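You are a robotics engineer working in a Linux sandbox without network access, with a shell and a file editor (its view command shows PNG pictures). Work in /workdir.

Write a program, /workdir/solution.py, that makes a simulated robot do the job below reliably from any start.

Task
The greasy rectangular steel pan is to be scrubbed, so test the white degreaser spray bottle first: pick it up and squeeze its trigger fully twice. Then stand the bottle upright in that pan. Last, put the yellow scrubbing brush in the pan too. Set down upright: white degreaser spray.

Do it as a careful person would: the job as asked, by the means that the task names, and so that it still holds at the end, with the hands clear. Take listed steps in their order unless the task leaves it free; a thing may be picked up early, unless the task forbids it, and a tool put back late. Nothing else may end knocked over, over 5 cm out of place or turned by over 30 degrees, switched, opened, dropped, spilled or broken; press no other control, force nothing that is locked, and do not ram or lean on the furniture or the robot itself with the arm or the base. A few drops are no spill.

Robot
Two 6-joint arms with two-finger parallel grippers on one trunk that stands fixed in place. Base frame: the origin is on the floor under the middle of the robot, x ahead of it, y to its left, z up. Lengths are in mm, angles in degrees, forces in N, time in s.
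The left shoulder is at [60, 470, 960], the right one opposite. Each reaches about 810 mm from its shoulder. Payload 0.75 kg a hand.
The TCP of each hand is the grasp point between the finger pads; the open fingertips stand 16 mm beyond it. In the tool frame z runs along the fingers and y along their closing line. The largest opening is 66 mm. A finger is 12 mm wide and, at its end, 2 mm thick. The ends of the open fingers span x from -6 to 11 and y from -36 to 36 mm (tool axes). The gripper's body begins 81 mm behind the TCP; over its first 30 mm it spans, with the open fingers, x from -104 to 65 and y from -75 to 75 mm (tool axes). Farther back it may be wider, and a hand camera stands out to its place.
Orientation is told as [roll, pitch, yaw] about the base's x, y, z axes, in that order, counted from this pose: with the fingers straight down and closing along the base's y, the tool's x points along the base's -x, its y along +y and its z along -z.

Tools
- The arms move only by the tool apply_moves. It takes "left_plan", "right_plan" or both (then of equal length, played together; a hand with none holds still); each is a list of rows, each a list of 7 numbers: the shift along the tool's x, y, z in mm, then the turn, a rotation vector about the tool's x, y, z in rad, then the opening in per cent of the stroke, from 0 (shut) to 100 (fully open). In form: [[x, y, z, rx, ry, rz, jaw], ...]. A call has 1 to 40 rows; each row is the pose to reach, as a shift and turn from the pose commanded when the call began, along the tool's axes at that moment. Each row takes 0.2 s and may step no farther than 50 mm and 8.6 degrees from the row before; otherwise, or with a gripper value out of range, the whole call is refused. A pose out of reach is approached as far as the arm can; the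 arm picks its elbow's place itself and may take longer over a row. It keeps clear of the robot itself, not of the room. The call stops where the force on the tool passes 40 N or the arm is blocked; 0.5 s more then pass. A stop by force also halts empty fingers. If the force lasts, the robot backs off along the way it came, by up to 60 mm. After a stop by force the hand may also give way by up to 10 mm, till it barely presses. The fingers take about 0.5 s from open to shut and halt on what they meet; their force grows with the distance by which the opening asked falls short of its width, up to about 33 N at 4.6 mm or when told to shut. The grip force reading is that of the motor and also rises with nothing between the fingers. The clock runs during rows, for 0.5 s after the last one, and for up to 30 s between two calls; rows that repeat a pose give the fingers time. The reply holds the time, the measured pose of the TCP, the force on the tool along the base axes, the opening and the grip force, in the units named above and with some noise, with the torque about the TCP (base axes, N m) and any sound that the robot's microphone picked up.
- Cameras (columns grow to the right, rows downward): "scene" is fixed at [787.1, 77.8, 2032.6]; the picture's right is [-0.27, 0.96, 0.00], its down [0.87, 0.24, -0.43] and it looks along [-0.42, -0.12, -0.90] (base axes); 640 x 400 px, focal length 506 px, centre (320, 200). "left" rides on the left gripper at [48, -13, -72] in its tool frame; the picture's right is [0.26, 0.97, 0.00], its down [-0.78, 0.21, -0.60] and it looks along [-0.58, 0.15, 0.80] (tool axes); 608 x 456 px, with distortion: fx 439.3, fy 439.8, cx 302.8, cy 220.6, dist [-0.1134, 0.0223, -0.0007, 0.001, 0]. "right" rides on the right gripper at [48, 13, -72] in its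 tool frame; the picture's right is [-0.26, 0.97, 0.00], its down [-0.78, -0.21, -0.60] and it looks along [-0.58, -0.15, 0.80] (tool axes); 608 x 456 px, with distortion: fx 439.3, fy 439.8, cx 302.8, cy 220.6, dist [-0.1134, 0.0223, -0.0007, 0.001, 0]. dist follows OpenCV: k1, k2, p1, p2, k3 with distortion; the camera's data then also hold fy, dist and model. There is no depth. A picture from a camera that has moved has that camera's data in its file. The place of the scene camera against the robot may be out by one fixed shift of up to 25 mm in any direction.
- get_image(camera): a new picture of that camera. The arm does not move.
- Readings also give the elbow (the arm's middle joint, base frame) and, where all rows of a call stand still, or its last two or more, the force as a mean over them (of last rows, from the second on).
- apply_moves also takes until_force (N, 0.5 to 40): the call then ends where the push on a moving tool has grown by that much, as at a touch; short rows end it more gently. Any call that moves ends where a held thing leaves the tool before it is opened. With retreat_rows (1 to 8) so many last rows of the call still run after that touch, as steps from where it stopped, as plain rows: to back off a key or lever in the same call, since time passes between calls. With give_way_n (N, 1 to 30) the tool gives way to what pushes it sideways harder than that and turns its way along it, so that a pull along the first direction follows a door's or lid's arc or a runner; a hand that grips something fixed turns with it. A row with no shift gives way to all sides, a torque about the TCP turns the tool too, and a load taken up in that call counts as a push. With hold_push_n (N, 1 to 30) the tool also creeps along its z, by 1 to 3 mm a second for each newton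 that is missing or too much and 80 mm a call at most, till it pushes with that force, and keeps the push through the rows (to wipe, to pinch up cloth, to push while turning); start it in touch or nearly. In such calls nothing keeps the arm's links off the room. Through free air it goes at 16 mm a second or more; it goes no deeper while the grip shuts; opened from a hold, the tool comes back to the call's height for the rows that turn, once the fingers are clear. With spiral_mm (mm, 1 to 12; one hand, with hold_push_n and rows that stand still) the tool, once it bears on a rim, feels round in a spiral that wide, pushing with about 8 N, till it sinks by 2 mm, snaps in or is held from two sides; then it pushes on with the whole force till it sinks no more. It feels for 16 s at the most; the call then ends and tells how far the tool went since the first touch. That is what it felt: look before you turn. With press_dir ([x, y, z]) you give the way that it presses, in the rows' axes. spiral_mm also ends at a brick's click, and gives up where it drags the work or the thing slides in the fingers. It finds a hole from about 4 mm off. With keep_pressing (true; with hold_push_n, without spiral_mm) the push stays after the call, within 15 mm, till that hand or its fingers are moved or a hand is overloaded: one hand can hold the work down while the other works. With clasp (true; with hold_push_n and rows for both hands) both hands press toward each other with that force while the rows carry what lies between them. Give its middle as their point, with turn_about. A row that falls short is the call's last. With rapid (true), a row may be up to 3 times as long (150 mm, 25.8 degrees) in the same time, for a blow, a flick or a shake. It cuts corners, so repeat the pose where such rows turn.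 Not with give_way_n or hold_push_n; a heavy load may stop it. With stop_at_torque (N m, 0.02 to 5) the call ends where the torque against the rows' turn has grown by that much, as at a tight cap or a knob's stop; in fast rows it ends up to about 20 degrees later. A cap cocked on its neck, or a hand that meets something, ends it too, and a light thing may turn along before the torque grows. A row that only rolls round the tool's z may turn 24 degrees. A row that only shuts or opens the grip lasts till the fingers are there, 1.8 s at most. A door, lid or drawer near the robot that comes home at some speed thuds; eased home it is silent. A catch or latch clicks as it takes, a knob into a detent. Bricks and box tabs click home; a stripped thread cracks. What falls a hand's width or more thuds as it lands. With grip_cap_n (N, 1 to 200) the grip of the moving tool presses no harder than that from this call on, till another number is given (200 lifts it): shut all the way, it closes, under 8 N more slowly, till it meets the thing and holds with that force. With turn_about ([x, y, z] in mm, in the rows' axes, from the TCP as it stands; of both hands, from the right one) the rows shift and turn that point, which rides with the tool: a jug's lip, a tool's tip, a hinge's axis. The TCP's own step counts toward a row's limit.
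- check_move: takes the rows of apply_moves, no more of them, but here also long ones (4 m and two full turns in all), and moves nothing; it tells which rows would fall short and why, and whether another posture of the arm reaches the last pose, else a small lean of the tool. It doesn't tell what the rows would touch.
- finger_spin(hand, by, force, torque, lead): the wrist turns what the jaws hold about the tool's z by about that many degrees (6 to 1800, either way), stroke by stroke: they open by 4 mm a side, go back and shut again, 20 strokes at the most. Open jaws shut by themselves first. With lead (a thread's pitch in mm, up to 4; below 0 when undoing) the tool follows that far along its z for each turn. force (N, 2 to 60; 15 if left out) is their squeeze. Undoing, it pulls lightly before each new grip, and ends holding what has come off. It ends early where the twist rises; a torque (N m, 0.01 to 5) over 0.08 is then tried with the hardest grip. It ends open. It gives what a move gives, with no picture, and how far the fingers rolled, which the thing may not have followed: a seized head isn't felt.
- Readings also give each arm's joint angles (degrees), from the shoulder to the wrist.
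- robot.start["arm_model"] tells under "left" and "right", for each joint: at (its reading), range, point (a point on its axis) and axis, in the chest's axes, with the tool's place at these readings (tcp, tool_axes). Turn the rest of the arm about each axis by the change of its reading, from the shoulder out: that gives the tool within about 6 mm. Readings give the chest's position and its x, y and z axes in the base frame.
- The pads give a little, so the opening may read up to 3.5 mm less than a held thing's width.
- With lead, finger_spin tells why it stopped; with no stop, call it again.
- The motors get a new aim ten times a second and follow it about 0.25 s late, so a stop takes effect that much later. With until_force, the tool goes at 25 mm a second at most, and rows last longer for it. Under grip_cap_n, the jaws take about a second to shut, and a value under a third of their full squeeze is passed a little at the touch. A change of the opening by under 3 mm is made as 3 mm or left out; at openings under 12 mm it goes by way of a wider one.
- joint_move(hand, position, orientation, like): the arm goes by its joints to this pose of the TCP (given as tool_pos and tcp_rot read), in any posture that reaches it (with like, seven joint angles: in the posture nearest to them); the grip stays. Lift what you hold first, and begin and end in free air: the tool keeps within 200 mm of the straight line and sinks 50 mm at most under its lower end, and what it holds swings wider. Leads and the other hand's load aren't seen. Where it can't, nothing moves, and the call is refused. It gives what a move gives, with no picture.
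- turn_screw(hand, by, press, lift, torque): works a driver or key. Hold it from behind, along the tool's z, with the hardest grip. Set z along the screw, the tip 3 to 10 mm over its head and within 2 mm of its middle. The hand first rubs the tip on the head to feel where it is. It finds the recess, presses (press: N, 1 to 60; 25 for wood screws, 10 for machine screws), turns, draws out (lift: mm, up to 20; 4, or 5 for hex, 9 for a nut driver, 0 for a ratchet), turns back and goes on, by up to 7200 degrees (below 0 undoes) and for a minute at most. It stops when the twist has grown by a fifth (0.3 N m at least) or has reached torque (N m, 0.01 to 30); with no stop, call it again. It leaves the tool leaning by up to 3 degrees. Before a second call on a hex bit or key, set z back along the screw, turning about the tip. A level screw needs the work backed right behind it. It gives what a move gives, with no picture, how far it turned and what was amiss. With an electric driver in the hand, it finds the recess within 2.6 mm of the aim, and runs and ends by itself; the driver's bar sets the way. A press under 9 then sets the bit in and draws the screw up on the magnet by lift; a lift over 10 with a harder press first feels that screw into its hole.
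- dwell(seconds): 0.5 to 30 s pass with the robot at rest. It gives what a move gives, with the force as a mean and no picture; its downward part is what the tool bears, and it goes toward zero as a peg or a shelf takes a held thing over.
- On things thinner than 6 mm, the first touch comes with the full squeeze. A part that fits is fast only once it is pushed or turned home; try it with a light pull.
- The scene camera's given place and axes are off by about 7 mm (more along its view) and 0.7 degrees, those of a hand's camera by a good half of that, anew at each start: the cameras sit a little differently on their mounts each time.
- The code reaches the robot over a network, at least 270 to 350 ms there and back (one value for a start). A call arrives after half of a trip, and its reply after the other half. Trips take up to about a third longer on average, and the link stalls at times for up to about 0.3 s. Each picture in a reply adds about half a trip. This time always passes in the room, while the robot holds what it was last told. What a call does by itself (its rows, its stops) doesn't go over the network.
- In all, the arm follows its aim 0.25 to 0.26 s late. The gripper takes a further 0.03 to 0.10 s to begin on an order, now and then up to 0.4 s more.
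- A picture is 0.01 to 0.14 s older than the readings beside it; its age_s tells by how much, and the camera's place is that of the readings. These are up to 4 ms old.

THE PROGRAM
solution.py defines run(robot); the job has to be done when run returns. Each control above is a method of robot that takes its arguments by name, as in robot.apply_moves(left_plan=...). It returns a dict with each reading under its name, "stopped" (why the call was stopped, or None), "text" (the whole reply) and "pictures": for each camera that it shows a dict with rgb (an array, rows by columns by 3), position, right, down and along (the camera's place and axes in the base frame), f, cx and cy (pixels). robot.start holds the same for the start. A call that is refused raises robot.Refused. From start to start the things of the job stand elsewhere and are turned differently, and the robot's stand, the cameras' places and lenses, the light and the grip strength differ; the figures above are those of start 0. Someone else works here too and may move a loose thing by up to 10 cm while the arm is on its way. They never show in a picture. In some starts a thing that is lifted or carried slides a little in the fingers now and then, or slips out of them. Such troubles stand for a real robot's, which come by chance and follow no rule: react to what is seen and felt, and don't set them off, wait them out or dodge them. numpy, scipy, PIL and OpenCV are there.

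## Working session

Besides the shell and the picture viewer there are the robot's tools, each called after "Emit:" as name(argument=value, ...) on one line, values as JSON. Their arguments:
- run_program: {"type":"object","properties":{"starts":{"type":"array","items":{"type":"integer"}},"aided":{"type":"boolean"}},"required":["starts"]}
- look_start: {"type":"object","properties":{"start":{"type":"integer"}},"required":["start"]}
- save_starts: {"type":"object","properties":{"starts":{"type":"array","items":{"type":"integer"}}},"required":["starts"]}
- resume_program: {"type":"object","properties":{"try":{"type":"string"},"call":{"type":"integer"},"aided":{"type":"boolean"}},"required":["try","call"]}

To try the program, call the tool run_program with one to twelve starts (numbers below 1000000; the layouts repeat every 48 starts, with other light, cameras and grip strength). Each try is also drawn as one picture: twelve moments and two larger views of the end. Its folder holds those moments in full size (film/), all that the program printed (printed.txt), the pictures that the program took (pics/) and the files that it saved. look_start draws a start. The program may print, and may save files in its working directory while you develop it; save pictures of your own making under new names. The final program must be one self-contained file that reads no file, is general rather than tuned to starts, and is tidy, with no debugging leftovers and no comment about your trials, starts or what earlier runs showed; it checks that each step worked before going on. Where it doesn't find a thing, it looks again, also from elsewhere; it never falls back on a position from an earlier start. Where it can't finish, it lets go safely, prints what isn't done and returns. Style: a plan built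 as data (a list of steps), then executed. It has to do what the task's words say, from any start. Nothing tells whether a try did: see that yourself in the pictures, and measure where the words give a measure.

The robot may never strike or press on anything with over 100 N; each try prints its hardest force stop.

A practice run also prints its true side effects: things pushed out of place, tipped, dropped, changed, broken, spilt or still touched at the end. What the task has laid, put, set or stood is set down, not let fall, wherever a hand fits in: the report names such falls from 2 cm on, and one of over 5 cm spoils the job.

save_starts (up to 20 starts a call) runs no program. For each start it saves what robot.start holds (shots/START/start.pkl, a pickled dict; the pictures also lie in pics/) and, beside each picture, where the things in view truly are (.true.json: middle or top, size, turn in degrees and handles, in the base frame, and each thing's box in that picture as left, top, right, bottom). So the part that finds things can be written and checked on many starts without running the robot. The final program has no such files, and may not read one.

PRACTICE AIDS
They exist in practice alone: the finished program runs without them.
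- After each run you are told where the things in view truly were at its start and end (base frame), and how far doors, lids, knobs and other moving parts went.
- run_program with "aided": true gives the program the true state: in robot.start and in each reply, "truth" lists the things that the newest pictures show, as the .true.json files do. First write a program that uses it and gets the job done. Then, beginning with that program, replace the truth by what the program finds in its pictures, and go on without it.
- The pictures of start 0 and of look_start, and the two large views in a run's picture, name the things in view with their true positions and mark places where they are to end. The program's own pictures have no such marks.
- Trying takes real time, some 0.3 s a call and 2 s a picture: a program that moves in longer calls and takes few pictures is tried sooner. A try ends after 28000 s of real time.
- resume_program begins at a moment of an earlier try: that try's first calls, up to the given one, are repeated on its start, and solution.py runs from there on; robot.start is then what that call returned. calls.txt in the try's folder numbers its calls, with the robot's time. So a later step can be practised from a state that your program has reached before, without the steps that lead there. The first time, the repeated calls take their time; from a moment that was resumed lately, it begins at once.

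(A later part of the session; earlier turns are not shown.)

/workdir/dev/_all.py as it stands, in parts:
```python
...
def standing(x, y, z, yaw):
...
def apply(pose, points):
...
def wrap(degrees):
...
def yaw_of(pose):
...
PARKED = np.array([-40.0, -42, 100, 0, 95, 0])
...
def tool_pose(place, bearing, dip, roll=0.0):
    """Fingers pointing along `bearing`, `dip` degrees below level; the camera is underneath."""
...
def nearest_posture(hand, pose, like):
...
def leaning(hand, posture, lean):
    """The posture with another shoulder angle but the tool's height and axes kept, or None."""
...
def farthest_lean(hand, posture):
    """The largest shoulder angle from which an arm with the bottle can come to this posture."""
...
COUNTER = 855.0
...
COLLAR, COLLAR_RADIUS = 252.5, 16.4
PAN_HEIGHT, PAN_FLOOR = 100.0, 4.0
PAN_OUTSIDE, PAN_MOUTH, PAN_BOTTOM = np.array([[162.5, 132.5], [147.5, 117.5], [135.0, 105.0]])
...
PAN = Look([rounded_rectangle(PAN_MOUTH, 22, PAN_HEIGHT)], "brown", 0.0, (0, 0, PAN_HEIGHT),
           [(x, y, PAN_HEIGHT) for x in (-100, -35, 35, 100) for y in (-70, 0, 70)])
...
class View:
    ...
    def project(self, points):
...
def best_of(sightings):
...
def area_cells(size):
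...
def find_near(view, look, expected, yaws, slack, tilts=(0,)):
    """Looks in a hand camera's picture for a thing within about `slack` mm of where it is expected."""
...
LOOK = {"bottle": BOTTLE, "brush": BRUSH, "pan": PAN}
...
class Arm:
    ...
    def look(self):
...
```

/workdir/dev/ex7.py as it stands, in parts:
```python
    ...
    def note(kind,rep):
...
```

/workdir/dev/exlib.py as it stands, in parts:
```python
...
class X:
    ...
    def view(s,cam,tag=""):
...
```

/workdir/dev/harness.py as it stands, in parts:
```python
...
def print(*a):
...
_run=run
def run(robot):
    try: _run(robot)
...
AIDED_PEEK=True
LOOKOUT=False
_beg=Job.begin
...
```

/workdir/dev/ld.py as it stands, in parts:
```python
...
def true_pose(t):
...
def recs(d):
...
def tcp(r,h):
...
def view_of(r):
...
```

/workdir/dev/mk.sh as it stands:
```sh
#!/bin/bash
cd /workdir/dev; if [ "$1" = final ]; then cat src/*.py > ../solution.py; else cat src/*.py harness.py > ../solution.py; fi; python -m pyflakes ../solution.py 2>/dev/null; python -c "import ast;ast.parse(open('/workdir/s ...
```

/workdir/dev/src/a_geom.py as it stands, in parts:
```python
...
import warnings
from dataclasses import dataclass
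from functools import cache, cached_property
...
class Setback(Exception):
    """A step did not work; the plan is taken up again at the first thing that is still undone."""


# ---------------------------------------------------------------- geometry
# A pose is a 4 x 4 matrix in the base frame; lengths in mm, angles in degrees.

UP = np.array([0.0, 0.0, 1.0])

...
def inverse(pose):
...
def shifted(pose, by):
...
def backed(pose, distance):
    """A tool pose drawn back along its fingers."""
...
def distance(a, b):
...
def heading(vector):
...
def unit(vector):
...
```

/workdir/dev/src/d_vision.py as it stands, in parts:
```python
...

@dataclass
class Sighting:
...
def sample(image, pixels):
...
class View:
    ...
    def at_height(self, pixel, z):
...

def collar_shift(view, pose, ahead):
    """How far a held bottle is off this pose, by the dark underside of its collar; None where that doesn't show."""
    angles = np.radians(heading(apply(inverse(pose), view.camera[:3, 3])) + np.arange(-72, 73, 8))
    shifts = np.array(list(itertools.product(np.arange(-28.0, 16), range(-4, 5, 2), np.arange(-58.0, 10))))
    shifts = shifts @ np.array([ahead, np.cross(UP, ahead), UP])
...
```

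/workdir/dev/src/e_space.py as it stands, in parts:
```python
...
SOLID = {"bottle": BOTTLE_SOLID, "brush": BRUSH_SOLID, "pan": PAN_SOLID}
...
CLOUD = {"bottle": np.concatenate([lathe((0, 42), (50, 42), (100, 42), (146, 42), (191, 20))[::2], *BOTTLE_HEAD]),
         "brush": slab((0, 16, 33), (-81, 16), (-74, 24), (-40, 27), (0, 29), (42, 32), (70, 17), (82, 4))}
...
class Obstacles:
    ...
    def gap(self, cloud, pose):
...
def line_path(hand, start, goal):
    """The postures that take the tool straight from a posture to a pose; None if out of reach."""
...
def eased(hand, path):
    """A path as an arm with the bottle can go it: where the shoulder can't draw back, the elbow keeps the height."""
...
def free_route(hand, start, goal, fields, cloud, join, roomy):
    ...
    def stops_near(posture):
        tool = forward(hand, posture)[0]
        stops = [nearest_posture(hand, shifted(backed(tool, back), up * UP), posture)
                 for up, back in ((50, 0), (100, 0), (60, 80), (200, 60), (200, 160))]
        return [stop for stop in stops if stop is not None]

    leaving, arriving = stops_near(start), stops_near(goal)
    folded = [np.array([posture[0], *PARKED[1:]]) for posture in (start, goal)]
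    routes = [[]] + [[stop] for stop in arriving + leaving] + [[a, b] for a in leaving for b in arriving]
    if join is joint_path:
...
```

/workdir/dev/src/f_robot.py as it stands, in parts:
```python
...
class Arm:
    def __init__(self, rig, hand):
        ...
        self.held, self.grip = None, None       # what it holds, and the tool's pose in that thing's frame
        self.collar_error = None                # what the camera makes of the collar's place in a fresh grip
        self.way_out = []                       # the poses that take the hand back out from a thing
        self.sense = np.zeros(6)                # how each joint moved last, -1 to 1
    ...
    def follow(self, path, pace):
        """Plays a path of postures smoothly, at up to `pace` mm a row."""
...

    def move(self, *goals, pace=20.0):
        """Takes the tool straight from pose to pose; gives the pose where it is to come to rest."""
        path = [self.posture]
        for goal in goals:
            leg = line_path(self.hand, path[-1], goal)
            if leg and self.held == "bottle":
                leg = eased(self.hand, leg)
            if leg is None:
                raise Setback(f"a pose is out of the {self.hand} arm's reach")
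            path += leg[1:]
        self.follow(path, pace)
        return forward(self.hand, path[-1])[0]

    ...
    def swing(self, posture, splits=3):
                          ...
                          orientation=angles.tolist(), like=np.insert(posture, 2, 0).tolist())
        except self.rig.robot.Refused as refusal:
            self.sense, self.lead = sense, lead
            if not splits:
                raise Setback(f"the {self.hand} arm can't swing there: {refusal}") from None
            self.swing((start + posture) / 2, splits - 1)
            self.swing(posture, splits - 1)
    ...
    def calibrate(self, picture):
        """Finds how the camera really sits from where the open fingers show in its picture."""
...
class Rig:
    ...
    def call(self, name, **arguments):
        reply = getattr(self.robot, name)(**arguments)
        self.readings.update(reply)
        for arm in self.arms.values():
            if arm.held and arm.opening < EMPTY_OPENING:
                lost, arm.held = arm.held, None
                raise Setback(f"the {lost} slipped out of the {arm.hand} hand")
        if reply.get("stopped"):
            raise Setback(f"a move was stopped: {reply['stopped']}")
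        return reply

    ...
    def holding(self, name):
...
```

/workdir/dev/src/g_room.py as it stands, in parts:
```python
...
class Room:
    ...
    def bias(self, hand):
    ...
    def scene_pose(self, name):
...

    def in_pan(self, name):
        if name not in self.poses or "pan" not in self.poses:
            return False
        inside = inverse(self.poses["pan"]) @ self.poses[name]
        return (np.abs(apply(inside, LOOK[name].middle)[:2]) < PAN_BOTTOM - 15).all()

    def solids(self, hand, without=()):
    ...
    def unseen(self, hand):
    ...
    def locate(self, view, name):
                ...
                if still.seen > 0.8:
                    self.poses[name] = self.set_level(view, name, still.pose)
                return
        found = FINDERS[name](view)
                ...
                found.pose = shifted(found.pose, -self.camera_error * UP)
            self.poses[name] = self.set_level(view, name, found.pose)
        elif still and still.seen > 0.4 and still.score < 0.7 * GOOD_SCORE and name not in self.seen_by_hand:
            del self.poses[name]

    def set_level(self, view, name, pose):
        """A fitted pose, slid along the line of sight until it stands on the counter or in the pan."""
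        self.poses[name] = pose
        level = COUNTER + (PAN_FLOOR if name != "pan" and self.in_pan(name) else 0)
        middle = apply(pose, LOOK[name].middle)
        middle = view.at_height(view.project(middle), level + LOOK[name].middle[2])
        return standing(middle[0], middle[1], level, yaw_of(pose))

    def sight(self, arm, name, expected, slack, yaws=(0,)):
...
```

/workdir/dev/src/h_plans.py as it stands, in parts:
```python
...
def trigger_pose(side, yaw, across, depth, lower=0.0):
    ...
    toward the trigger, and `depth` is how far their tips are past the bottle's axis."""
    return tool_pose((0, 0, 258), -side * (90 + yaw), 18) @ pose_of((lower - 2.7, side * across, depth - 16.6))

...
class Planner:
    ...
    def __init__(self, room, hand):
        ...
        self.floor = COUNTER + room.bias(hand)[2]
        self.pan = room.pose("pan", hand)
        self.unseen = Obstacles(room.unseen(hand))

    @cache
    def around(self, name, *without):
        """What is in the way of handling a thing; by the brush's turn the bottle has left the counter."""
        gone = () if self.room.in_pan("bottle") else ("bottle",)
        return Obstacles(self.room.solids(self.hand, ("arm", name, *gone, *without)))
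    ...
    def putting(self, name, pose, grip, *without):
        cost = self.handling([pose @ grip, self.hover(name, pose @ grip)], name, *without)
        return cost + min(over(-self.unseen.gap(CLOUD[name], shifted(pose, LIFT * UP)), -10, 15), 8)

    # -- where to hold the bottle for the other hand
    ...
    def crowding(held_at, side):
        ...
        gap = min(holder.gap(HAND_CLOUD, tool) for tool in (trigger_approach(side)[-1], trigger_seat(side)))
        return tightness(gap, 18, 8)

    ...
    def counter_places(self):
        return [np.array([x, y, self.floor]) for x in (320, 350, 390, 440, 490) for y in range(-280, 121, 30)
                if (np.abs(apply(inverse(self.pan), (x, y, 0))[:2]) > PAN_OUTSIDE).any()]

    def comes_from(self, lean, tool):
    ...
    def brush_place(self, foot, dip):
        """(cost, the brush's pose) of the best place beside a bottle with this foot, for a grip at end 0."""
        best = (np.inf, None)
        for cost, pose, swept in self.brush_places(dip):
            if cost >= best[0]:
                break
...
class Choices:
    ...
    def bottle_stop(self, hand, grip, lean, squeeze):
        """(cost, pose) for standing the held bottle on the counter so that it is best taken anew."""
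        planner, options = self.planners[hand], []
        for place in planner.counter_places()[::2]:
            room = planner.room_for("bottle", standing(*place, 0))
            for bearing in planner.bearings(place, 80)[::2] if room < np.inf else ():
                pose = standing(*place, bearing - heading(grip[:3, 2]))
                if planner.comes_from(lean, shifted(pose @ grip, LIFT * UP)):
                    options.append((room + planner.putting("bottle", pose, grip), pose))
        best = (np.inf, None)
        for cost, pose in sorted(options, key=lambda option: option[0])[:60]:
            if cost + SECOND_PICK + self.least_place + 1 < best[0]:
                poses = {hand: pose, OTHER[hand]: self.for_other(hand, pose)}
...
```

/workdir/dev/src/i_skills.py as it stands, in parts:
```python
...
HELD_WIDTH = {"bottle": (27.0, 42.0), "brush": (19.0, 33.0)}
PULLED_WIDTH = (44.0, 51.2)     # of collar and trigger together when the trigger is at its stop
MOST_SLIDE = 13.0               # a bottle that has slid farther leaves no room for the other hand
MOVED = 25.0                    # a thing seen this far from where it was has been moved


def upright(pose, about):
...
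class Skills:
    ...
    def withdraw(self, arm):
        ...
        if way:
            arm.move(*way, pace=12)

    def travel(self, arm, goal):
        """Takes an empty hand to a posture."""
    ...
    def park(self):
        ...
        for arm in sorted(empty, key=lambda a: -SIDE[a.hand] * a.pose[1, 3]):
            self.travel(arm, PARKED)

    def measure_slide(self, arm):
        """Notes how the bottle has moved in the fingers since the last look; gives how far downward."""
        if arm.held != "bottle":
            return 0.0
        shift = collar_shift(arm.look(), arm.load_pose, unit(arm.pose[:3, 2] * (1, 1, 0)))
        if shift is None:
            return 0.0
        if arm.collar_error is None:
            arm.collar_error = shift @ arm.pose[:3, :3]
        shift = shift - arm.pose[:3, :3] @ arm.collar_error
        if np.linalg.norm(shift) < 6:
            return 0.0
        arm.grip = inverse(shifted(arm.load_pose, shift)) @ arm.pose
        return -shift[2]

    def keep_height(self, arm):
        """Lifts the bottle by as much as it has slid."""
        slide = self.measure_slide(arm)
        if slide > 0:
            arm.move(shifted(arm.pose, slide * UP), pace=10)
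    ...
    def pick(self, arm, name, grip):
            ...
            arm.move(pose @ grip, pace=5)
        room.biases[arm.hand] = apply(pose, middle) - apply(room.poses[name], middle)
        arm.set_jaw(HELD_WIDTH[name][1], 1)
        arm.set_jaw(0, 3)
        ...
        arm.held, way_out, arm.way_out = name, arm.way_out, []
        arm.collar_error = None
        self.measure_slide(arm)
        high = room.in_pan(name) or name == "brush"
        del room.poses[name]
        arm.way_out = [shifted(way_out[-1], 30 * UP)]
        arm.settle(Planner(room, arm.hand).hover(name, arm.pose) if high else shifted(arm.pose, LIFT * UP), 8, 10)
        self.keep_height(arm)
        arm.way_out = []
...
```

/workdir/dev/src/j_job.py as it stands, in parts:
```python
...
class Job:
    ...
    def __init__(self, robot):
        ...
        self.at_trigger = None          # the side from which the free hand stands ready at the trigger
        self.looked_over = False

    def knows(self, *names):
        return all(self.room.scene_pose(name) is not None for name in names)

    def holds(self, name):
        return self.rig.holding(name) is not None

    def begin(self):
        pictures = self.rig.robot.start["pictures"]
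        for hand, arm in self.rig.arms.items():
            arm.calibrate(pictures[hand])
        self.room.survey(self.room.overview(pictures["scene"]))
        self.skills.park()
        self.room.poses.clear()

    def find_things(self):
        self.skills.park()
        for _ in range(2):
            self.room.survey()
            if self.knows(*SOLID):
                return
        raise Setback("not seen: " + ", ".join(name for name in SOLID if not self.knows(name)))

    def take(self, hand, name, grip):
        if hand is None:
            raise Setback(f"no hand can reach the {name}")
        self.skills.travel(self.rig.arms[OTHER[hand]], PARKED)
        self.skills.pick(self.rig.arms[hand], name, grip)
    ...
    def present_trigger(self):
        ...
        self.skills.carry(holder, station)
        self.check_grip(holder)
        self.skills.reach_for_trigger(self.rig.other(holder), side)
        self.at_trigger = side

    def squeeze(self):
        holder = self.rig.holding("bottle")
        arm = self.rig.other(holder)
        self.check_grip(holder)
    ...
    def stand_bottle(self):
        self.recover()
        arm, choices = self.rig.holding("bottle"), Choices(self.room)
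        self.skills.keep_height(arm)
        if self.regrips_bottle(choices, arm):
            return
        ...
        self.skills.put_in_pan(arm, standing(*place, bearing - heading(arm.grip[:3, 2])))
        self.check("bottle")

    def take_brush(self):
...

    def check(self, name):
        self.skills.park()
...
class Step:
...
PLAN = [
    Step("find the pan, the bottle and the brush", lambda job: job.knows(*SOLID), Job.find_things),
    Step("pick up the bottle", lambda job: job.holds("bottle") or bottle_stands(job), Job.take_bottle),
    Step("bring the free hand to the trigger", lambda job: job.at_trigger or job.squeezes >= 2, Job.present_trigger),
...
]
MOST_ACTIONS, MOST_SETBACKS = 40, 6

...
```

View /workdir/dev/h.png

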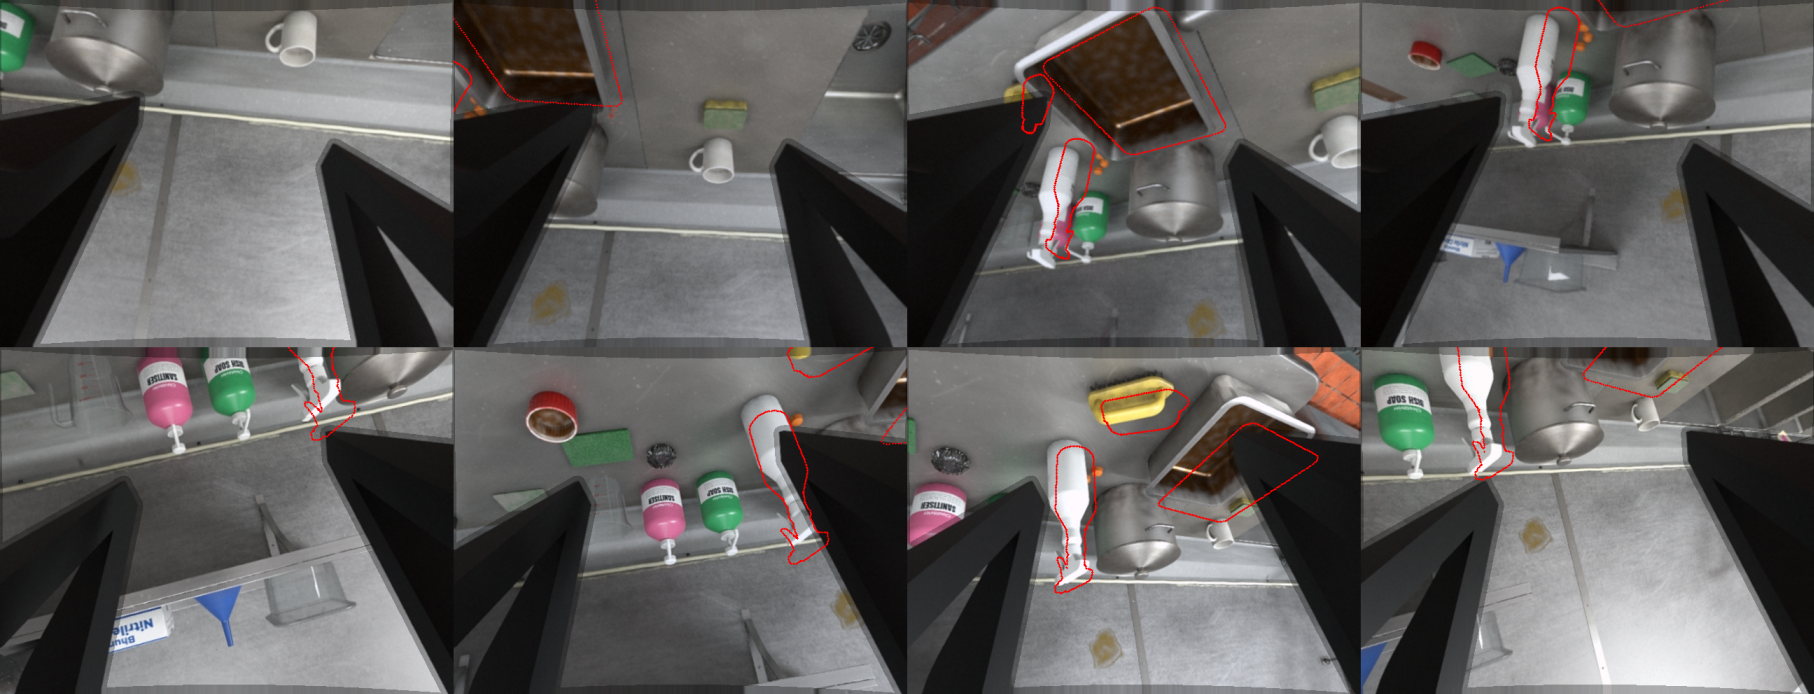

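```bash
cd /workdir/dev; cat > t_look.py <<'E'
from ld import *
import time,sys
np.set_printoptions(suppress=True,precision=1,linewidth=200)
N={'pan':'steam pan','bottle':'white degreaser spray','brush':'scrubbing brush'}
def find_from_afar(view, look):
    cells=[standing(x,y,COUNTER,0) for x,y in area_cells(200)]
    out=[]
    for cell in cells:
        px=view.project(apply(cell,look.middle))
        if (np.abs(px-view.centre)<view.centre+40).all():
            s=find_near(view,look,cell,range(0,180 if look is PAN else 360,20),80)
            if s and s.seen>0.6: out.append(s)
    return best_of(out)
for d in sys.argv[1:]:
  for k in (2,3,6,7):
    r=recs(d)[k]; v=view_of(r); o=[]
    for n in N:
        t0=time.time(); s=find_from_afar(v,LOOK[n]); P=true_pose(r['truth'][N[n]])
        if s: o.append(f"{n} {s.score:.2f} s{s.seen:.2f} c{s.colour:.2f} err {np.linalg.norm(apply(s.pose,LOOK[n].middle)-apply(P,LOOK[n].middle)):.0f} y{wrap(yaw_of(s.pose)-yaw_of(P)):.0f} {time.time()-t0:.0f}s")
    print(d[4:],k,*o,sep=' | ',flush=True)
E
(timeout 500 python t_look.py 032_start45 032_start21 032_start5 > /tmp/a.txt &  timeout 500 python t_look.py 032_start46 032_start32 032_start1038 > /tmp/b.txt; wait); cat /tmp/a.txt /tmp/b.txt
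```

```text
start45 | 2 | pan 0.46 s0.76 c0.14 err 222 y-1 1s | bottle 0.18 s1.00 c1.00 err 634 y176 2s
start45 | 3 | pan 0.86 s0.96 c0.99 err 137 y89 2s | bottle 0.78 s1.00 c1.00 err 43 y0 3s | brush 0.29 s1.00 c0.01 err 235 y148 2s
start45 | 6 | pan 0.55 s0.69 c0.00 err 466 y100 1s | bottle 0.87 s0.63 c1.00 err 34 y-126 2s
start45 | 7 | pan 0.81 s0.65 c1.00 err 154 y94 1s | bottle 0.87 s0.98 c1.00 err 17 y2 3s | brush 0.84 s1.00 c1.00 err 32 y2 2s
start21 | 2 | pan 0.48 s0.79 c0.11 err 182 y86 1s | bottle 0.24 s0.99 c1.00 err 524 y143 1s | brush 0.15 s1.00 c0.28 err 838 y4 1s
start21 | 3 | pan 0.70 s0.94 c1.00 err 24 y178 2s | bottle 0.93 s0.97 c1.00 err 32 y-0 3s | brush 0.30 s1.00 c0.03 err 388 y54 2s
start21 | 6 | pan 0.43 s0.69 c0.00 err 382 y99 1s | bottle 0.92 s1.00 c1.00 err 23 y2 2s
start21 | 7 | pan 0.74 s0.72 c0.90 err 28 y-178 1s | bottle 0.94 s0.66 c1.00 err 25 y1 3s | brush 0.33 s1.00 c0.06 err 491 y105 2s
start5 | 2 | pan 0.50 s0.83 c0.96 err 161 y-87 1s | bottle 0.22 s0.99 c1.00 err 502 y-152 1s
start5 | 3 | pan 0.76 s0.65 c1.00 err 21 y-177 2s | bottle 0.86 s1.00 c1.00 err 20 y3 3s | brush 0.33 s1.00 c0.04 err 412 y33 2s
start5 | 6 | pan 0.52 s0.77 c0.00 err 596 y-107 1s | bottle 0.31 s0.98 c0.68 err 317 y-155 2s
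start5 | 7 | pan 0.45 s0.88 c0.00 err 462 y-103 1s | bottle 0.89 s0.99 c1.00 err 9 y-1 3s | brush 0.85 s0.64 c0.77 err 6 y-2 2s
start46 | 2 | pan 0.42 s0.64 c0.80 err 358 y-89 1s | bottle 0.23 s0.66 c1.00 err 458 y-127 1s
start46 | 3 | pan 0.82 s0.64 c0.98 err 98 y-86 1s | bottle 0.86 s1.00 c1.00 err 41 y3 3s | brush 0.22 s0.69 c0.05 err 460 y84 2s
start46 | 6 | pan 0.55 s0.80 c0.00 err 664 y-90 1s | bottle 0.24 s0.85 c0.85 err 320 y-80 2s
start46 | 7 | pan 0.82 s0.75 c1.00 err 213 y-5 1s | bottle 0.91 s0.98 c1.00 err 18 y-6 3s | brush 0.35 s0.84 c0.04 err 539 y-106 2s
start32 | 2 | pan 0.42 s0.64 c1.00 err 92 y175 1s | bottle 0.21 s0.78 c1.00 err 453 y-8 1s
start32 | 3 | pan 0.79 s1.00 c1.00 err 137 y84 1s | bottle 0.76 s0.98 c1.00 err 56 y-6 3s | brush 0.28 s1.00 c0.03 err 313 y118 2s
start32 | 6 | bottle 0.15 s0.60 c1.00 err 450 y-149 2s | brush 0.86 s0.77 c0.51 err 31 y2 1s
start32 | 7 | pan 0.61 s0.73 c1.00 err 186 y-176 1s | bottle 0.92 s0.99 c1.00 err 36 y1 3s | brush 0.91 s0.94 c0.56 err 35 y2 2s
start1038 | 2 | pan 0.47 s0.60 c0.57 err 180 y2 1s | bottle 0.22 s0.63 c0.88 err 337 y-49 1s
start1038 | 3 | pan 0.78 s0.90 c1.00 err 15 y3 1s | bottle 0.82 s1.00 c1.00 err 29 y2 3s | brush 0.27 s1.00 c0.01 err 411 y-88 2s
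start1038 | 6 | pan 0.52 s0.77 c0.00 err 427 y16 1s | bottle 0.55 s0.73 c1.00 err 77 y74 2s | brush 0.02 s0.69 c0.00 err 272 y-167 1s
start1038 | 7 | pan 0.77 s0.82 c1.00 err 142 y-86 2s | bottle 0.94 s1.00 c0.99 err 33 y2 3s | brush 0.27 s0.70 c0.44 err 904 y-145 2s
```

```bash
cd /workdir/dev; python - <<'E'
import re
def sub(f,a,b,n=1):
    s=open('src/'+f).read(); assert s.count(a)>=1,(f,a); assert n!=1 or s.count(a)==1,(f,a,s.count(a)); open('src/'+f,'w').write(s.replace(a,b))
# ---- vision
s=open('src/d_vision.py').read(); k=s.index('\n\n\ndef collar_shift')
s=s[:k]+'''

def find_from_afar(view, look):
    """Searches all of the work area that a hand's camera has in view."""
    cells = [standing(x, y, COUNTER, 0) for x, y in area_cells(200)]
    found = [find_near(view, look, cell, range(0, 360, 20), 80) for cell in cells
             if (np.abs(view.project(apply(cell, look.middle)) - view.centre) < view.centre + 40).all()]
    return best_of(s for s in found if s and s.seen > 0.6 and s.colour > 0.45 and abs(s.pose[2, 3] - COUNTER) < 50)


def collar_slope(view, pose):
    """How steeply a hand's camera looks up at the dark underside of the held bottle's collar, or None."""
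    camera = apply(inverse(pose), view.camera[:3, 3])
    toward = unit(camera * (1, 1, 0))
    angles = np.radians(heading(toward) + np.arange(-72, 73, 8))
    shifts = np.array(list(itertools.product(np.arange(-15.0, 29), range(-4, 5, 2), np.arange(-50.0, 10))))
    shifts = shifts @ np.array([toward, np.cross(UP, toward), UP])
    grey = np.log(cv2.GaussianBlur(view.rgb.mean(2), (0, 0), 1.2) + 10)

    def shade(radius, z):
        arc = np.stack([radius * np.cos(angles), radius * np.sin(angles), np.full(len(angles), z)], axis=1)
        return sample(grey, view.project(apply(pose, arc + shifts[:, None])))

    underside, side = shade(COLLAR_RADIUS - 0.8, COLLAR), shade(COLLAR_RADIUS, COLLAR + 1.5)
    neck = np.maximum(shade(COLLAR_RADIUS, COLLAR - 7), shade(COLLAR_RADIUS, COLLAR - 10))
    worth = np.tanh((side - underside) / 0.4).mean(1) + np.tanh((neck - underside)[:, 6:-6] / 0.4).mean(1)
    sight = COLLAR_RADIUS * toward + COLLAR * UP + shifts[worth.argmax()] - camera
    return -sight[2] / (sight @ toward) if worth.max() > 1.1 else None


'''
open('src/d_vision.py','w').write(s)
# ---- space
sub('e_space.py','''        stops = [nearest_posture(hand, shifted(backed(tool, back), up * UP), posture)
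                 for up, back in ((50, 0), (100, 0), (60, 80), (200, 60), (200, 160))]
        return [stop for stop in stops if stop is not None]

''','''        stops = [nearest_posture(hand, shifted(backed(tool, back), up * UP), posture)
                 for up, back in ((50, 0), (100, 0), (60, 80), (200, 60), (200, 160))]
        stops = [leaning(hand, stop, most_lean) if stop is not None and stop[1] > most_lean else stop for stop in stops]
        return [stop for stop in stops if stop is not None]

    most_lean = max(farthest_lean(hand, goal) - 0.5, start[1]) if join is level_path else np.inf
''')
# ---- robot
sub('a_geom.py','''still undone."""

''','''still undone."""


class Refusal(Setback):
    """The robot refused a call, and nothing has moved."""

''')
sub('f_robot.py','''        self.collar_error = None                # what the camera makes of the collar's place in a fresh grip
''','''        self.fresh = None                       # the grip and the collar's slope before the bottle could slide
''')
sub('f_robot.py','''    def move(self, *goals, pace=20.0):
        """Takes the tool straight from pose to pose; gives the pose where it is to come to rest."""
        path = [self.posture]
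        for goal in goals:
            leg = line_path(self.hand, path[-1], goal)
            if leg and self.held == "bottle":
                leg = eased(self.hand, leg)
            if leg is None:
                raise Setback(f"a pose is out of the {self.hand} arm's reach")
            path += leg[1:]
        self.follow(path, pace)
''','''    def path_through(self, goals):
        """The postures that take the tool straight from pose to pose, or None."""
        path = [self.posture]
        for goal in goals:
            leg = line_path(self.hand, path[-1], goal)
            if leg and self.held == "bottle":
                leg = eased(self.hand, leg)
            if leg is None:
                return None
            path += leg[1:]
        return path

    def move(self, *goals, pace=20.0):
        """Takes the tool straight from pose to pose; gives the pose where it is to come to rest."""
        path = self.path_through(goals)
        if path is None:
            raise Setback(f"a pose is out of the {self.hand} arm's reach")
        self.follow(path, pace)
''')
sub('f_robot.py','''        except self.rig.robot.Refused as refusal:
            self.sense, self.lead = sense, lead
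            if not splits:
                raise Setback(f"the {self.hand} arm can't swing there: {refusal}") from None
''','''        except Refusal:
            self.sense, self.lead = sense, lead
            if not splits:
                raise
''')
sub('f_robot.py','''        reply = getattr(self.robot, name)(**arguments)
        self.readings.update(reply)
''','''        try:
            reply = getattr(self.robot, name)(**arguments)
        except self.robot.Refused as refusal:
            raise Refusal(f"a move was refused: {refusal}") from None
        self.readings.update(reply)
        for hand, arm in self.arms.items():
            if reply.get("stopped") and (f"{hand}_plan" in arguments or arguments.get("hand") == hand):
                arm.lead = np.zeros(6)      # a stop sets the aim back to where the arm is
''')
# ---- room
sub('g_room.py','''    def in_pan(self, name):
        if name not in self.poses or "pan" not in self.poses:
            return False
        inside = inverse(self.poses["pan"]) @ self.poses[name]
        return (np.abs(apply(inside, LOOK[name].middle)[:2]) < PAN_BOTTOM - 15).all()
''','''    def over_pan(self, point, half):
        """Whether a point is within a rectangle round the pan's middle."""
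        return "pan" in self.poses and (np.abs(apply(inverse(self.poses["pan"]), point)[:2]) < half).all()

    def in_pan(self, name):
        return name in self.poses and self.over_pan(self.poses[name][:3, 3], PAN_BOTTOM - 15)
''')
sub('g_room.py','''                    self.poses[name] = self.set_level(view, name, still.pose)
''','''                    self.note(view, name, still.pose)
''')
sub('g_room.py','''            self.poses[name] = self.set_level(view, name, found.pose)
''','''            self.note(view, name, found.pose)
''')
sub('g_room.py','''    def set_level(self, view, name, pose):
        """A fitted pose, slid along the line of sight until it stands on the counter or in the pan."""
        self.poses[name] = pose
        level = COUNTER + (PAN_FLOOR if name != "pan" and self.in_pan(name) else 0)
        middle = apply(pose, LOOK[name].middle)
        middle = view.at_height(view.project(middle), level + LOOK[name].middle[2])
        return standing(middle[0], middle[1], level, yaw_of(pose))
''','''    def note(self, view, name, pose):
        """Takes down a fitted pose, slid along the line of sight until it stands on the counter or in the pan."""
        middle, yaw = apply(pose, LOOK[name].middle), yaw_of(pose)
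        if name == "pan" and name in self.poses:        # its two ends look alike
            yaw += 180 * round((yaw_of(self.poses[name]) - yaw) / 180)
        level = COUNTER + (PAN_FLOOR if name != "pan" and self.over_pan(middle, PAN_BOTTOM) else 0)
        middle = view.at_height(view.project(middle), level + LOOK[name].middle[2])
        self.poses[name] = standing(middle[0], middle[1], level, yaw)

    def missing(self):
        return [name for name in SOLID if self.scene_pose(name) is None]

    def look_out(self, arm):
        """Searches with a hand's camera for what the scene camera doesn't show."""
        view = arm.look()
        for name in self.missing():
            found = find_from_afar(view, LOOK[name])
            if found and found.score > 0.68:
                x, y, _ = apply(found.pose, LOOK[name].middle) - self.bias(arm.hand)
                self.poses[name] = standing(x, y, COUNTER, yaw_of(found.pose))
                self.seen_by_hand.add(name)
''')
# ---- plans
sub('h_plans.py','tool_pose((0, 0, 258), -side','tool_pose((0, 0, 249), -side')
sub('h_plans.py','return tightness(gap, 18, 8)','return np.inf if gap < 2.5 else over(-gap, -9, 4)')
sub('h_plans.py','''        self.pan = room.pose("pan", hand)
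        self.unseen = Obstacles(room.unseen(hand))
''','''        self.unseen = Obstacles(room.unseen(hand))

    @cached_property
    def pan(self):
        return self.room.pose("pan", self.hand)
''')
sub('h_plans.py','''        return cost + min(over(-self.unseen.gap(CLOUD[name], shifted(pose, LIFT * UP)), -10, 15), 8)
''','''        if cost == np.inf or name == "bottle" and easiest_posture(self.hand, pose @ waist_approach(grip)[1]) is None:
            return np.inf
        return cost + min(over(-self.unseen.gap(CLOUD[name], shifted(pose, LIFT * UP)), -10, 15), 8)
''')
sub('h_plans.py','''        return [np.array([x, y, self.floor]) for x in (320, 350, 390, 440, 490) for y in range(-280, 121, 30)
                if (np.abs(apply(inverse(self.pan), (x, y, 0))[:2]) > PAN_OUTSIDE).any()]
''','''        places = [np.array([x, y, self.floor]) for x in (320, 350, 390, 440, 490) for y in range(-280, 121, 30)]
        return [place for place in places if not self.room.over_pan(place - self.room.bias(self.hand), PAN_OUTSIDE)]

    def counter_options(self, name, grip, lean):
        """(cost, pose) for setting a held thing down on the counter, cheapest first."""
        options = []
        for place in self.counter_places()[::2]:
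            for bearing in self.bearings(place, 80)[::2]:
                pose = standing(*place, bearing - heading(grip[:3, 2]))
                if name != "bottle" or self.comes_from(lean, shifted(pose @ grip, LIFT * UP)):
                    cost = self.room_for(name, pose)
                    options.append((cost if cost == np.inf else cost + self.putting(name, pose, grip), pose))
        return sorted((option for option in options if option[0] < np.inf), key=lambda option: option[0])
''')
sub('h_plans.py','''        planner, options = self.planners[hand], []
        for place in planner.counter_places()[::2]:
            room = planner.room_for("bottle", standing(*place, 0))
            for bearing in planner.bearings(place, 80)[::2] if room < np.inf else ():
                pose = standing(*place, bearing - heading(grip[:3, 2]))
                if planner.comes_from(lean, shifted(pose @ grip, LIFT * UP)):
                    options.append((room + planner.putting("bottle", pose, grip), pose))
        best = (np.inf, None)
        for cost, pose in sorted(options, key=lambda option: option[0])[:60]:
''','''        best = (np.inf, None)
        for cost, pose in self.planners[hand].counter_options("bottle", grip, lean)[:60]:
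''')
# ---- skills
sub('i_skills.py','PULLED_WIDTH = (44.0, 51.2)','PULLED_WIDTH = (44.0, 52.2)')
sub('i_skills.py','MOST_SLIDE = 13.0','MOST_SLIDE = 11.0')
sub('i_skills.py','''MOVED = 25.0                    # a thing seen this far from where it was has been moved
''','''MOVED = 25.0                    # a thing seen this far from where it was has been moved
LOOKOUTS = [np.array([waist, -25.0, elbow, 0, 120, 0]) for waist, elbow in ((45, 64), (20, 78), (60, 88))]
''')
sub('i_skills.py','''        if way:
            arm.move(*way, pace=12)
''','''        while way and arm.path_through(way) is None:
            way.pop()
        if way:
            arm.move(*way, pace=12)
''')
sub('i_skills.py','''            self.travel(arm, PARKED)

''','''            self.travel(arm, PARKED)

    def search_about(self):
        """Looks from several sides with the empty hands' cameras until no thing is missing."""
        for arm in self.rig.arms.values():
            for posture in LOOKOUTS:
                if self.room.missing() and not arm.held:
                    self.travel(arm, posture)
                    self.room.look_out(arm)
            self.park()

''')
s=open('src/i_skills.py').read(); a=s.index('    def measure_slide'); b=s.index('    def keep_height')
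s=s[:a]+'''    def measure_slide(self, arm):
        """Notes how the bottle has slid, down or toward the palm, since the last look; gives how far down."""
        slope = collar_slope(arm.look(), arm.pose @ inverse(arm.fresh[0] if arm.fresh else arm.grip))
        if slope is None:
            return 0.0
        fresh_grip, fresh_slope = arm.fresh = arm.fresh or (arm.grip, slope)
        camera = (fresh_grip @ arm.mount)[:3, 3]
        down = (COLLAR - camera[2]) * max(1 - slope / fresh_slope, 0)
        inward = (np.hypot(*camera[:2]) - COLLAR_RADIUS) * max(1 - fresh_slope / slope, 0)
        grip = shifted(fresh_grip, down * UP + inward * unit(fresh_grip[:3, 2] * (1, 1, 0)))
        if distance(grip, arm.grip) < 5:
            return 0.0
        arm.grip, before = grip, arm.grip
        return grip[2, 3] - before[2, 3]

'''+s[b:]
open('src/i_skills.py','w').write(s)
sub('i_skills.py','''        slide = self.measure_slide(arm)
        if slide > 0:''','''        slide = self.measure_slide(arm) if arm.held == "bottle" else 0.0
        if slide > 0:''')
sub('i_skills.py','''        room.biases[arm.hand] = apply(pose, middle) - apply(room.poses[name], middle)
''','''        if name not in room.seen_by_hand:
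            room.biases[arm.hand] = apply(pose, middle) - apply(room.poses[name], middle)
''')
sub('i_skills.py','''        arm.collar_error = None
        self.measure_slide(arm)
        high = room.in_pan(name) or name == "brush"
        del room.poses[name]
        arm.way_out = [shifted(way_out[-1], 30 * UP)]
''','''        high = room.in_pan(name) or name == "brush"
        del room.poses[name]
        arm.fresh, arm.way_out = None, [shifted(way_out[-1], 30 * UP)]
        self.keep_height(arm)
''')
s=open('src/j_job.py').read()
s=s[:s.index('    def knows')]+'''    def holds(self, name):
        return self.rig.holding(name) is not None

    def begin(self):
        if any(arm.mount is None for arm in self.rig.arms.values()):
            pictures = self.rig.robot.start["pictures"]
            for hand, arm in self.rig.arms.items():
                arm.calibrate(pictures[hand])
            self.room.survey(self.room.overview(pictures["scene"]))
        self.skills.park()
        self.room.poses.clear()
        self.begun = True

    def find_things(self):
        self.skills.park()
        self.room.survey()
        if self.room.missing():
            self.skills.search_about()
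            self.room.survey()
        if self.room.missing():
            raise Setback("not seen: " + ", ".join(self.room.missing()))

'''+s[s.index('    def take(self'):]
open('src/j_job.py','w').write(s)
sub('j_job.py','''        self.looked_over = False
''','''        self.begun = self.looked_over = False
''')
sub('j_job.py','''        self.check_grip(holder)
        pose = self.skills.sight_again(arm, "bottle", self.room.pose("bottle", arm.hand), 10)
        width = self.skills.pull_trigger(arm, self.at_trigger, pose)
        if not PULLED_WIDTH[0] < width < PULLED_WIDTH[1]:
            raise Setback("the trigger did not go all the way")
        self.squeezes += 1
''','''        for _ in range(2):
            self.check_grip(holder)
            pose = self.skills.sight_again(arm, "bottle", self.room.pose("bottle", arm.hand), 10)
            if PULLED_WIDTH[0] < self.skills.pull_trigger(arm, self.at_trigger, pose) < PULLED_WIDTH[1]:
                self.squeezes += 1
                return
        raise Setback("the trigger does not go all the way")
''')
sub('j_job.py','''        self.recover()
        arm, choices = self.rig.holding("bottle"), Choices(self.room)
        self.skills.keep_height(arm)
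''','''        self.stand_back()
        if self.room.missing():
            return
        arm, choices = self.rig.holding("bottle"), Choices(self.room)
        self.skills.keep_height(arm)
''')
sub('j_job.py','''        self.check("bottle")
''','''        self.stand_back()
''')
s=open('src/j_job.py').read(); a=s.index('    def check(self'); b=s.index('@dataclass')
s=s[:a]+'''    def stand_back(self):
        """Takes the empty hands out of the way and looks how things stand."""
        self.at_trigger = None
        self.skills.park()
        self.room.survey()

    def look_over(self):
        self.stand_back()
        self.looked_over = bottle_stands(self) and self.room.in_pan("brush")

    def recover(self):
        self.stand_back()
        for name in self.room.seen_by_hand:
            if name == "pan" or not self.room.in_pan(name):
                self.room.poses.pop(name, None)

    def give_up(self):
        """Sets down what is held and takes the hands clear; what can't be set down safely stays in the hand."""
        for arm in self.rig.arms.values():
            for attempt in range(4):
                if arm.held:
                    options = Planner(self.room, arm.hand).counter_options(arm.held, arm.grip, arm.lean)
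                    with reported():
                        self.skills.put_on_counter(arm, options[attempt * len(options) // 6][1] if options else None)
        with reported():
            self.skills.park()


'''+s[b:]
a=s.index('def run(robot)')
s=s[:a]+'''@contextmanager
def reported(setbacks=None):
    """Prints a setback, and adds it to a list, instead of passing it on."""
    try:
        yield
    except Setback as setback:
        print(f"  setback: {setback}")
        if setbacks is not None:
            setbacks.append(setback)


def run(robot):
    job, setbacks = Job(robot), []
    for _ in range(MOST_ACTIONS):
        step = next((step for step in PLAN if not step.done(job)), None)
        if step is None or len(setbacks) > MOST_SETBACKS:
            break
        print(step.words)
        before = len(setbacks)
        with reported(setbacks):
            step.action(job)
        if len(setbacks) > before:
            with reported():
                job.recover()
    undone = [step.words for step in PLAN if not step.done(job)]
    if undone:
        job.give_up()
        print("Not done:", "; ".join(undone))
    else:
        print("The job is done.")
'''
open('src/j_job.py','w').write(s)
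sub('j_job.py','''    Step("find the pan, the bottle and the brush", lambda job: job.knows(*SOLID), Job.find_things),
''','''    Step("take the hands out of the view", lambda job: job.begun, Job.begin),
    Step("find the pan, the bottle and the brush", lambda job: not job.room.missing(), Job.find_things),
''')
sub('j_job.py','MOST_ACTIONS, MOST_SETBACKS = 40, 6','MOST_ACTIONS, MOST_SETBACKS = 50, 8')
sub('a_geom.py','from dataclasses','from contextlib import contextmanager\nfrom dataclasses')
s=open('harness.py').read(); s=s[:s.index('LOOKOUT=False')]; open('harness.py','w').write(s)
E
./mk.sh; cat > t_slide.py <<'E'
from ld import *
import sys
np.set_printoptions(suppress=True,precision=1,linewidth=200)
for d in sorted(glob.glob('/workdir/runs/028_*')+glob.glob('/workdir/runs/032_*')):
    d=os.path.basename(d); out=[]; fresh=None; was=False
    for r in recs(d):
        h=r['cam']
        if not any(v[0]=='bottle' for v in r['held'].values()): fresh=None
        if h!='scene' and r['held'][h][0]=='bottle':
            g=fresh[0] if fresh else r['held'][h][1]
            s=collar_slope(view_of(r),tcp(r,h)@inverse(g))
            if s is None: out.append('None'); continue
            if not fresh: out.append('|')
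            fresh=fresh or (g,s); cam=(g@r['mount'][h])[:3,3]
            dn=(COLLAR-cam[2])*max(1-s/fresh[1],0); bk=(np.hypot(*cam[:2])-COLLAR_RADIUS)*max(1-fresh[1]/s,0)
            out.append(f"{dn-bk:.1f}")
    print(d,*out)
E
python t_slide.py
```

```text
028_start2 | 0.0 -0.0 -0.0 -0.0 1.0 1.0 1.0 1.0
028_start4 | 0.0 -0.0 -0.0 1.0 -0.0 -0.0 -0.0 -0.0
028_start5 | 0.0 -0.0
028_start6 | 0.0 -8.0 -8.0 -8.0 -7.6 -7.7 -7.2 -7.2
032_start1038 | 0.0 0.0 0.0 0.0 0.0 0.0 0.9 0.9 0.9
032_start21 | 0.0 -0.4 -0.5 | 0.0 0.0 0.0 0.0 0.0 1.2 4.9 4.9 4.9
032_start291 | 0.0 0.0 0.0 0.0 -0.0 0.1 0.1 0.1 0.1
032_start32 | 0.0 -0.0 0.5 | 0.0 -0.0 -0.0 -0.0 -0.0 -0.0 -0.5 -0.5 -0.5 -0.5 | 0.0 0.0 0.0 -0.0 0.0
032_start45 | 0.0 -0.9 -0.9 -0.9 -0.9 -0.9 -0.9 -0.9 -0.9 -0.9 -0.9 -0.9 -1.4 -0.7 -0.7
032_start46 | 0.0 0.0 2.0 2.0 2.0 -1.0 -1.0 -2.3 -2.3 -2.3 -2.3 -2.3 -2.3 -2.3 -2.3 -2.3 -2.3
032_start5 | 0.0 0.0 0.0 | 0.0 0.0 0.9 0.9 0.9 0.7 0.4 0.5 0.5
032_start99 | 0.0 0.0 0.0 0.2 -0.0 -0.0 0.0 -0.1 -0.1
```

```bash
cd /workdir/dev; (timeout 550 python t_plan.py "range(0,24)" > /tmp/a.txt & timeout 550 python t_plan.py "range(24,48)" > /tmp/b.txt; wait); cat /tmp/a.txt /tmp/b.txt | cut -c1-190
```

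```text
0 | 13.2 | rpick 16 | st 21! b-47 z136 | put 40 b-26 c3.2 brush 2.5 r74 fetch r 5.8 | 3s
1 | 8.8 | rpick 19 | st 1 b-48 z60 | put 18 b-16 c1.6 brush 2.4 l48 fetch r 4.1 | 3s
2 | 8.4 | lpick 27! | st 12 b-86 z60 | put -13 b-38 c1.6 brush 1.1 l74 fetch r 3.5 | 5s
3 | 8.4 | rpick 0 | st 14 b-44 z136 | put 25 b-13 c1.7 brush 2.3 r74 fetch r 0.0 | 3s
4 | 9.2 | rpick 22 | st 28! b-22 z136 | put 35 b-24 c1.0 brush 5.6 r60 fetch r 0.0 | 4s
5 | 14.4 | rpick 36! | STOP [490.  80.] | lpick 19 | st 12 b-56 z60 | put -8 b-24 c1.6 brush 2.4 l48 fetch l 1.7 | 5s
6 | 5.2 | rpick 13 | st 17 b-44 z136 | put 26 b-14 c0.1 brush 2.2 r74 fetch r 0.5 | 2s
7 | 7.3 | rpick 24! | st 24! b-30 z136 | put 27 b-27 c1.7 brush 2.4 l48 fetch l 0.5 | 3s
8 | 15.3 | rpick 15 | st 1 b-28 z136 | put 21 b-15 c1.6 brush 4.7 l60 fetch r 4.5 | 3s
9 | 8.6 | rpick 18 | st 5 b-45 z60 | put 28 b-12 c1.8 brush 2.4 l48 fetch l 0.6 | 3s
10 | 9.8 | rpick 27! | st 12 b-86 z60 | put 27 b-13 c1.7 brush 2.8 l48 fetch r 3.9 | 3s
11 | 13.8 | rpick 24! | st 12 b-77 z136 | put 21 b-16 c1.6 brush 3.8 l60 fetch r 5.4 | 3s
12 | 12.5 | rpick 18 | st -12 b-53 z60 | put 40 b-3 c3.3 brush 6.7 r60 fetch r 0.0 | 3s
13 | 13.9 | rpick 14 | STOP [ 320. -100.] | lpick 27! | st 30! b-54 z60 | put 34 b-78 c1.3 brush 5.5 r60 fetch r 0.1 | 6s
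14 | 6.0 | rpick 11 | st 17 b-36 z136 | put 28 b-12 c1.8 brush 1.9 r74 fetch r 0.0 | 3s
15 | 14.3 | rpick 30! | st 32! b-14 z136 | put 35 b-56 c2.6 brush 2.8 l48 fetch r 4.1 | 3s
16 | 7.6 | rpick 19 | st 21! b-16 z136 | put 28 b-11 c1.9 brush 2.6 r74 fetch r 0.0 | 3s
17 | 13.2 | rpick 20 | STOP [ 490. -100.] | rpick 19 | st -3 b-74 z60 | put 42 b-20 c2.1 brush 4.8 r60 fetch r 0.7 | 6s
18 | 12.9 | rpick 18 | st 4 b-60 z60 | put 43 b-3 c4.7 brush 7.5 r60 fetch r 0.0 | 3s
19 | 14.4 | rpick 28! | st 18 b-94 z60 | put 39 b-3 c4.7 brush 2.4 l48 fetch r 5.0 | 4s
20 | 8.9 | rpick 23 | st 26! b-58 z136 | put 30 b-10 c2.2 brush 5.3 r60 fetch r 0.0 | 3s
21 | 13.6 | rpick 21 | STOP [320. -40.] | lpick 18 | st 1 b-55 z136 | put 3 b-23 c0.0 brush 6.0 r60 fetch r 0.0 | 5s
22 | 4.6 | rpick 11 | st 4 b-38 z136 | put 20 b-16 c1.6 brush 0.8 r88 fetch r 0.0 | 4s
23 | 16.0 | rpick 10 | st 9 b-70 z60 | put 14 b-18 c1.6 brush 3.3 l60 fetch r 9.2 | 4s
24 | 9.3 | rpick 17 | st 25! b-66 z136 | put 30 b-11 c2.1 brush 2.4 l48 fetch l 1.1 | 3s
25 | 8.4 | rpick 13 | st -12 b-53 z60 | put 41 b-21 c2.0 brush 4.4 r60 fetch r 0.0 | 4s
26 | 9.7 | rpick 26 | st 27! b-16 z136 | put 30 b-9 c2.3 brush 2.5 r74 fetch r 0.0 | 3s
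27 | 10.9 | rpick 20 | st 20! b-27 z136 | put 41 b-23 c2.0 brush 5.3 r60 fetch r 0.1 | 3s
28 | 11.4 | rpick 32! | st 32! b-91 z136 | put 35 b-28 c2.5 brush 1.0 l74 fetch r 4.1 | 3s
29 | 10.1 | rpick 19 | st 20! b-27 z136 | put 37 b-22 c1.2 brush 6.4 r60 fetch r 0.0 | 2s
30 | 10.0 | rpick 24! | st 24! b-30 z136 | put 43 b-24 c2.2 brush 5.2 r60 fetch r 0.0 | 3s
31 | 7.7 | rpick 14 | st 9 b-70 z60 | put 39 b-21 c1.6 brush 4.9 r60 fetch r 0.0 | 3s
32 | 16.6 | rpick 36! | STOP [490. -70.] | rpick 21 | STOP [320. -40.] | lpick 19 | st 21! b-43 z60 | put 27 b-12 c1.7 brush 2.3 l48 fetch r 3.9 | 7s
33 | 8.4 | rpick 24! | st 18 b-73 z60 | put 26 b-13 c1.7 brush 1.5 l74 fetch r 4.4 | 4s
34 | 8.7 | rpick 27! | st 22 b-89 z60 | put 26 b-26 c1.7 brush 1.1 l74 fetch r 4.3 | 4s
35 | 12.6 | rpick 28! | STOP [ 490. -280.] | rpick 10 | st 25! b-66 z136 | put 37 b-27 c2.8 brush 4.8 r60 fetch r 0.1 | 3s
36 | 16.8 | rpick 35! | st 35! b-61 z136 | put 42 b-74 c3.9 brush 5.0 l60 fetch r 8.6 | 3s
37 | 15.7 | rpick 10 | STOP [ 320. -100.] | lpick 27! | st 13 b-93 z136 | put -7 b-24 c0.0 brush 5.8 r60 fetch r 1.0 | 8s
38 | 9.4 | rpick 26! | st 17 b-80 z60 | put 26 b-14 c1.6 brush 2.7 l48 fetch r 3.9 | 3s
39 | 7.0 | rpick 10 | st 18! b-19 z136 | put 35 b-24 c1.0 brush 1.9 r74 fetch r 0.0 | 3s
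40 | 4.5 | rpick 17 | st 12 b-61 z136 | put 36 b-27 c1.0 brush 1.8 r74 fetch r 0.0 | 3s
41 | 6.8 | lpick 24! | st 12 b-77 z136 | put -13 b-36 c1.6 brush 1.0 l74 fetch l 0.6 | 4s
42 | 12.2 | rpick 3 | STOP [ 490. -190.] | rpick 15 | st 19 b-55 z136 | put 23 b-28 c0.1 brush 2.3 r74 fetch r 0.0 | 4s
43 | 9.5 | rpick 28! | st 28! b-21 z136 | put 39 b-3 c3.3 brush 4.1 r60 fetch r 0.0 | 4s
44 | 14.8 | rpick 31! | st 18 b-94 z60 | put 21 b-15 c1.6 brush 4.7 l60 fetch r 4.6 | 3s
45 | 15.0 | rpick 30! | st 9 b-92 z60 | put 20 b-15 c1.6 brush 4.6 l60 fetch r 5.5 | 3s
46 | 6.5 | rpick 11 | st -3 b-57 z60 | put 28 b-13 c0.2 brush 5.1 r60 fetch r 0.0 | 4s
47 | 7.5 | rpick 16 | st 26! b-58 z136 | put 36 b-24 c2.6 brush 2.9 r74 fetch r 0.0 | 4s
```

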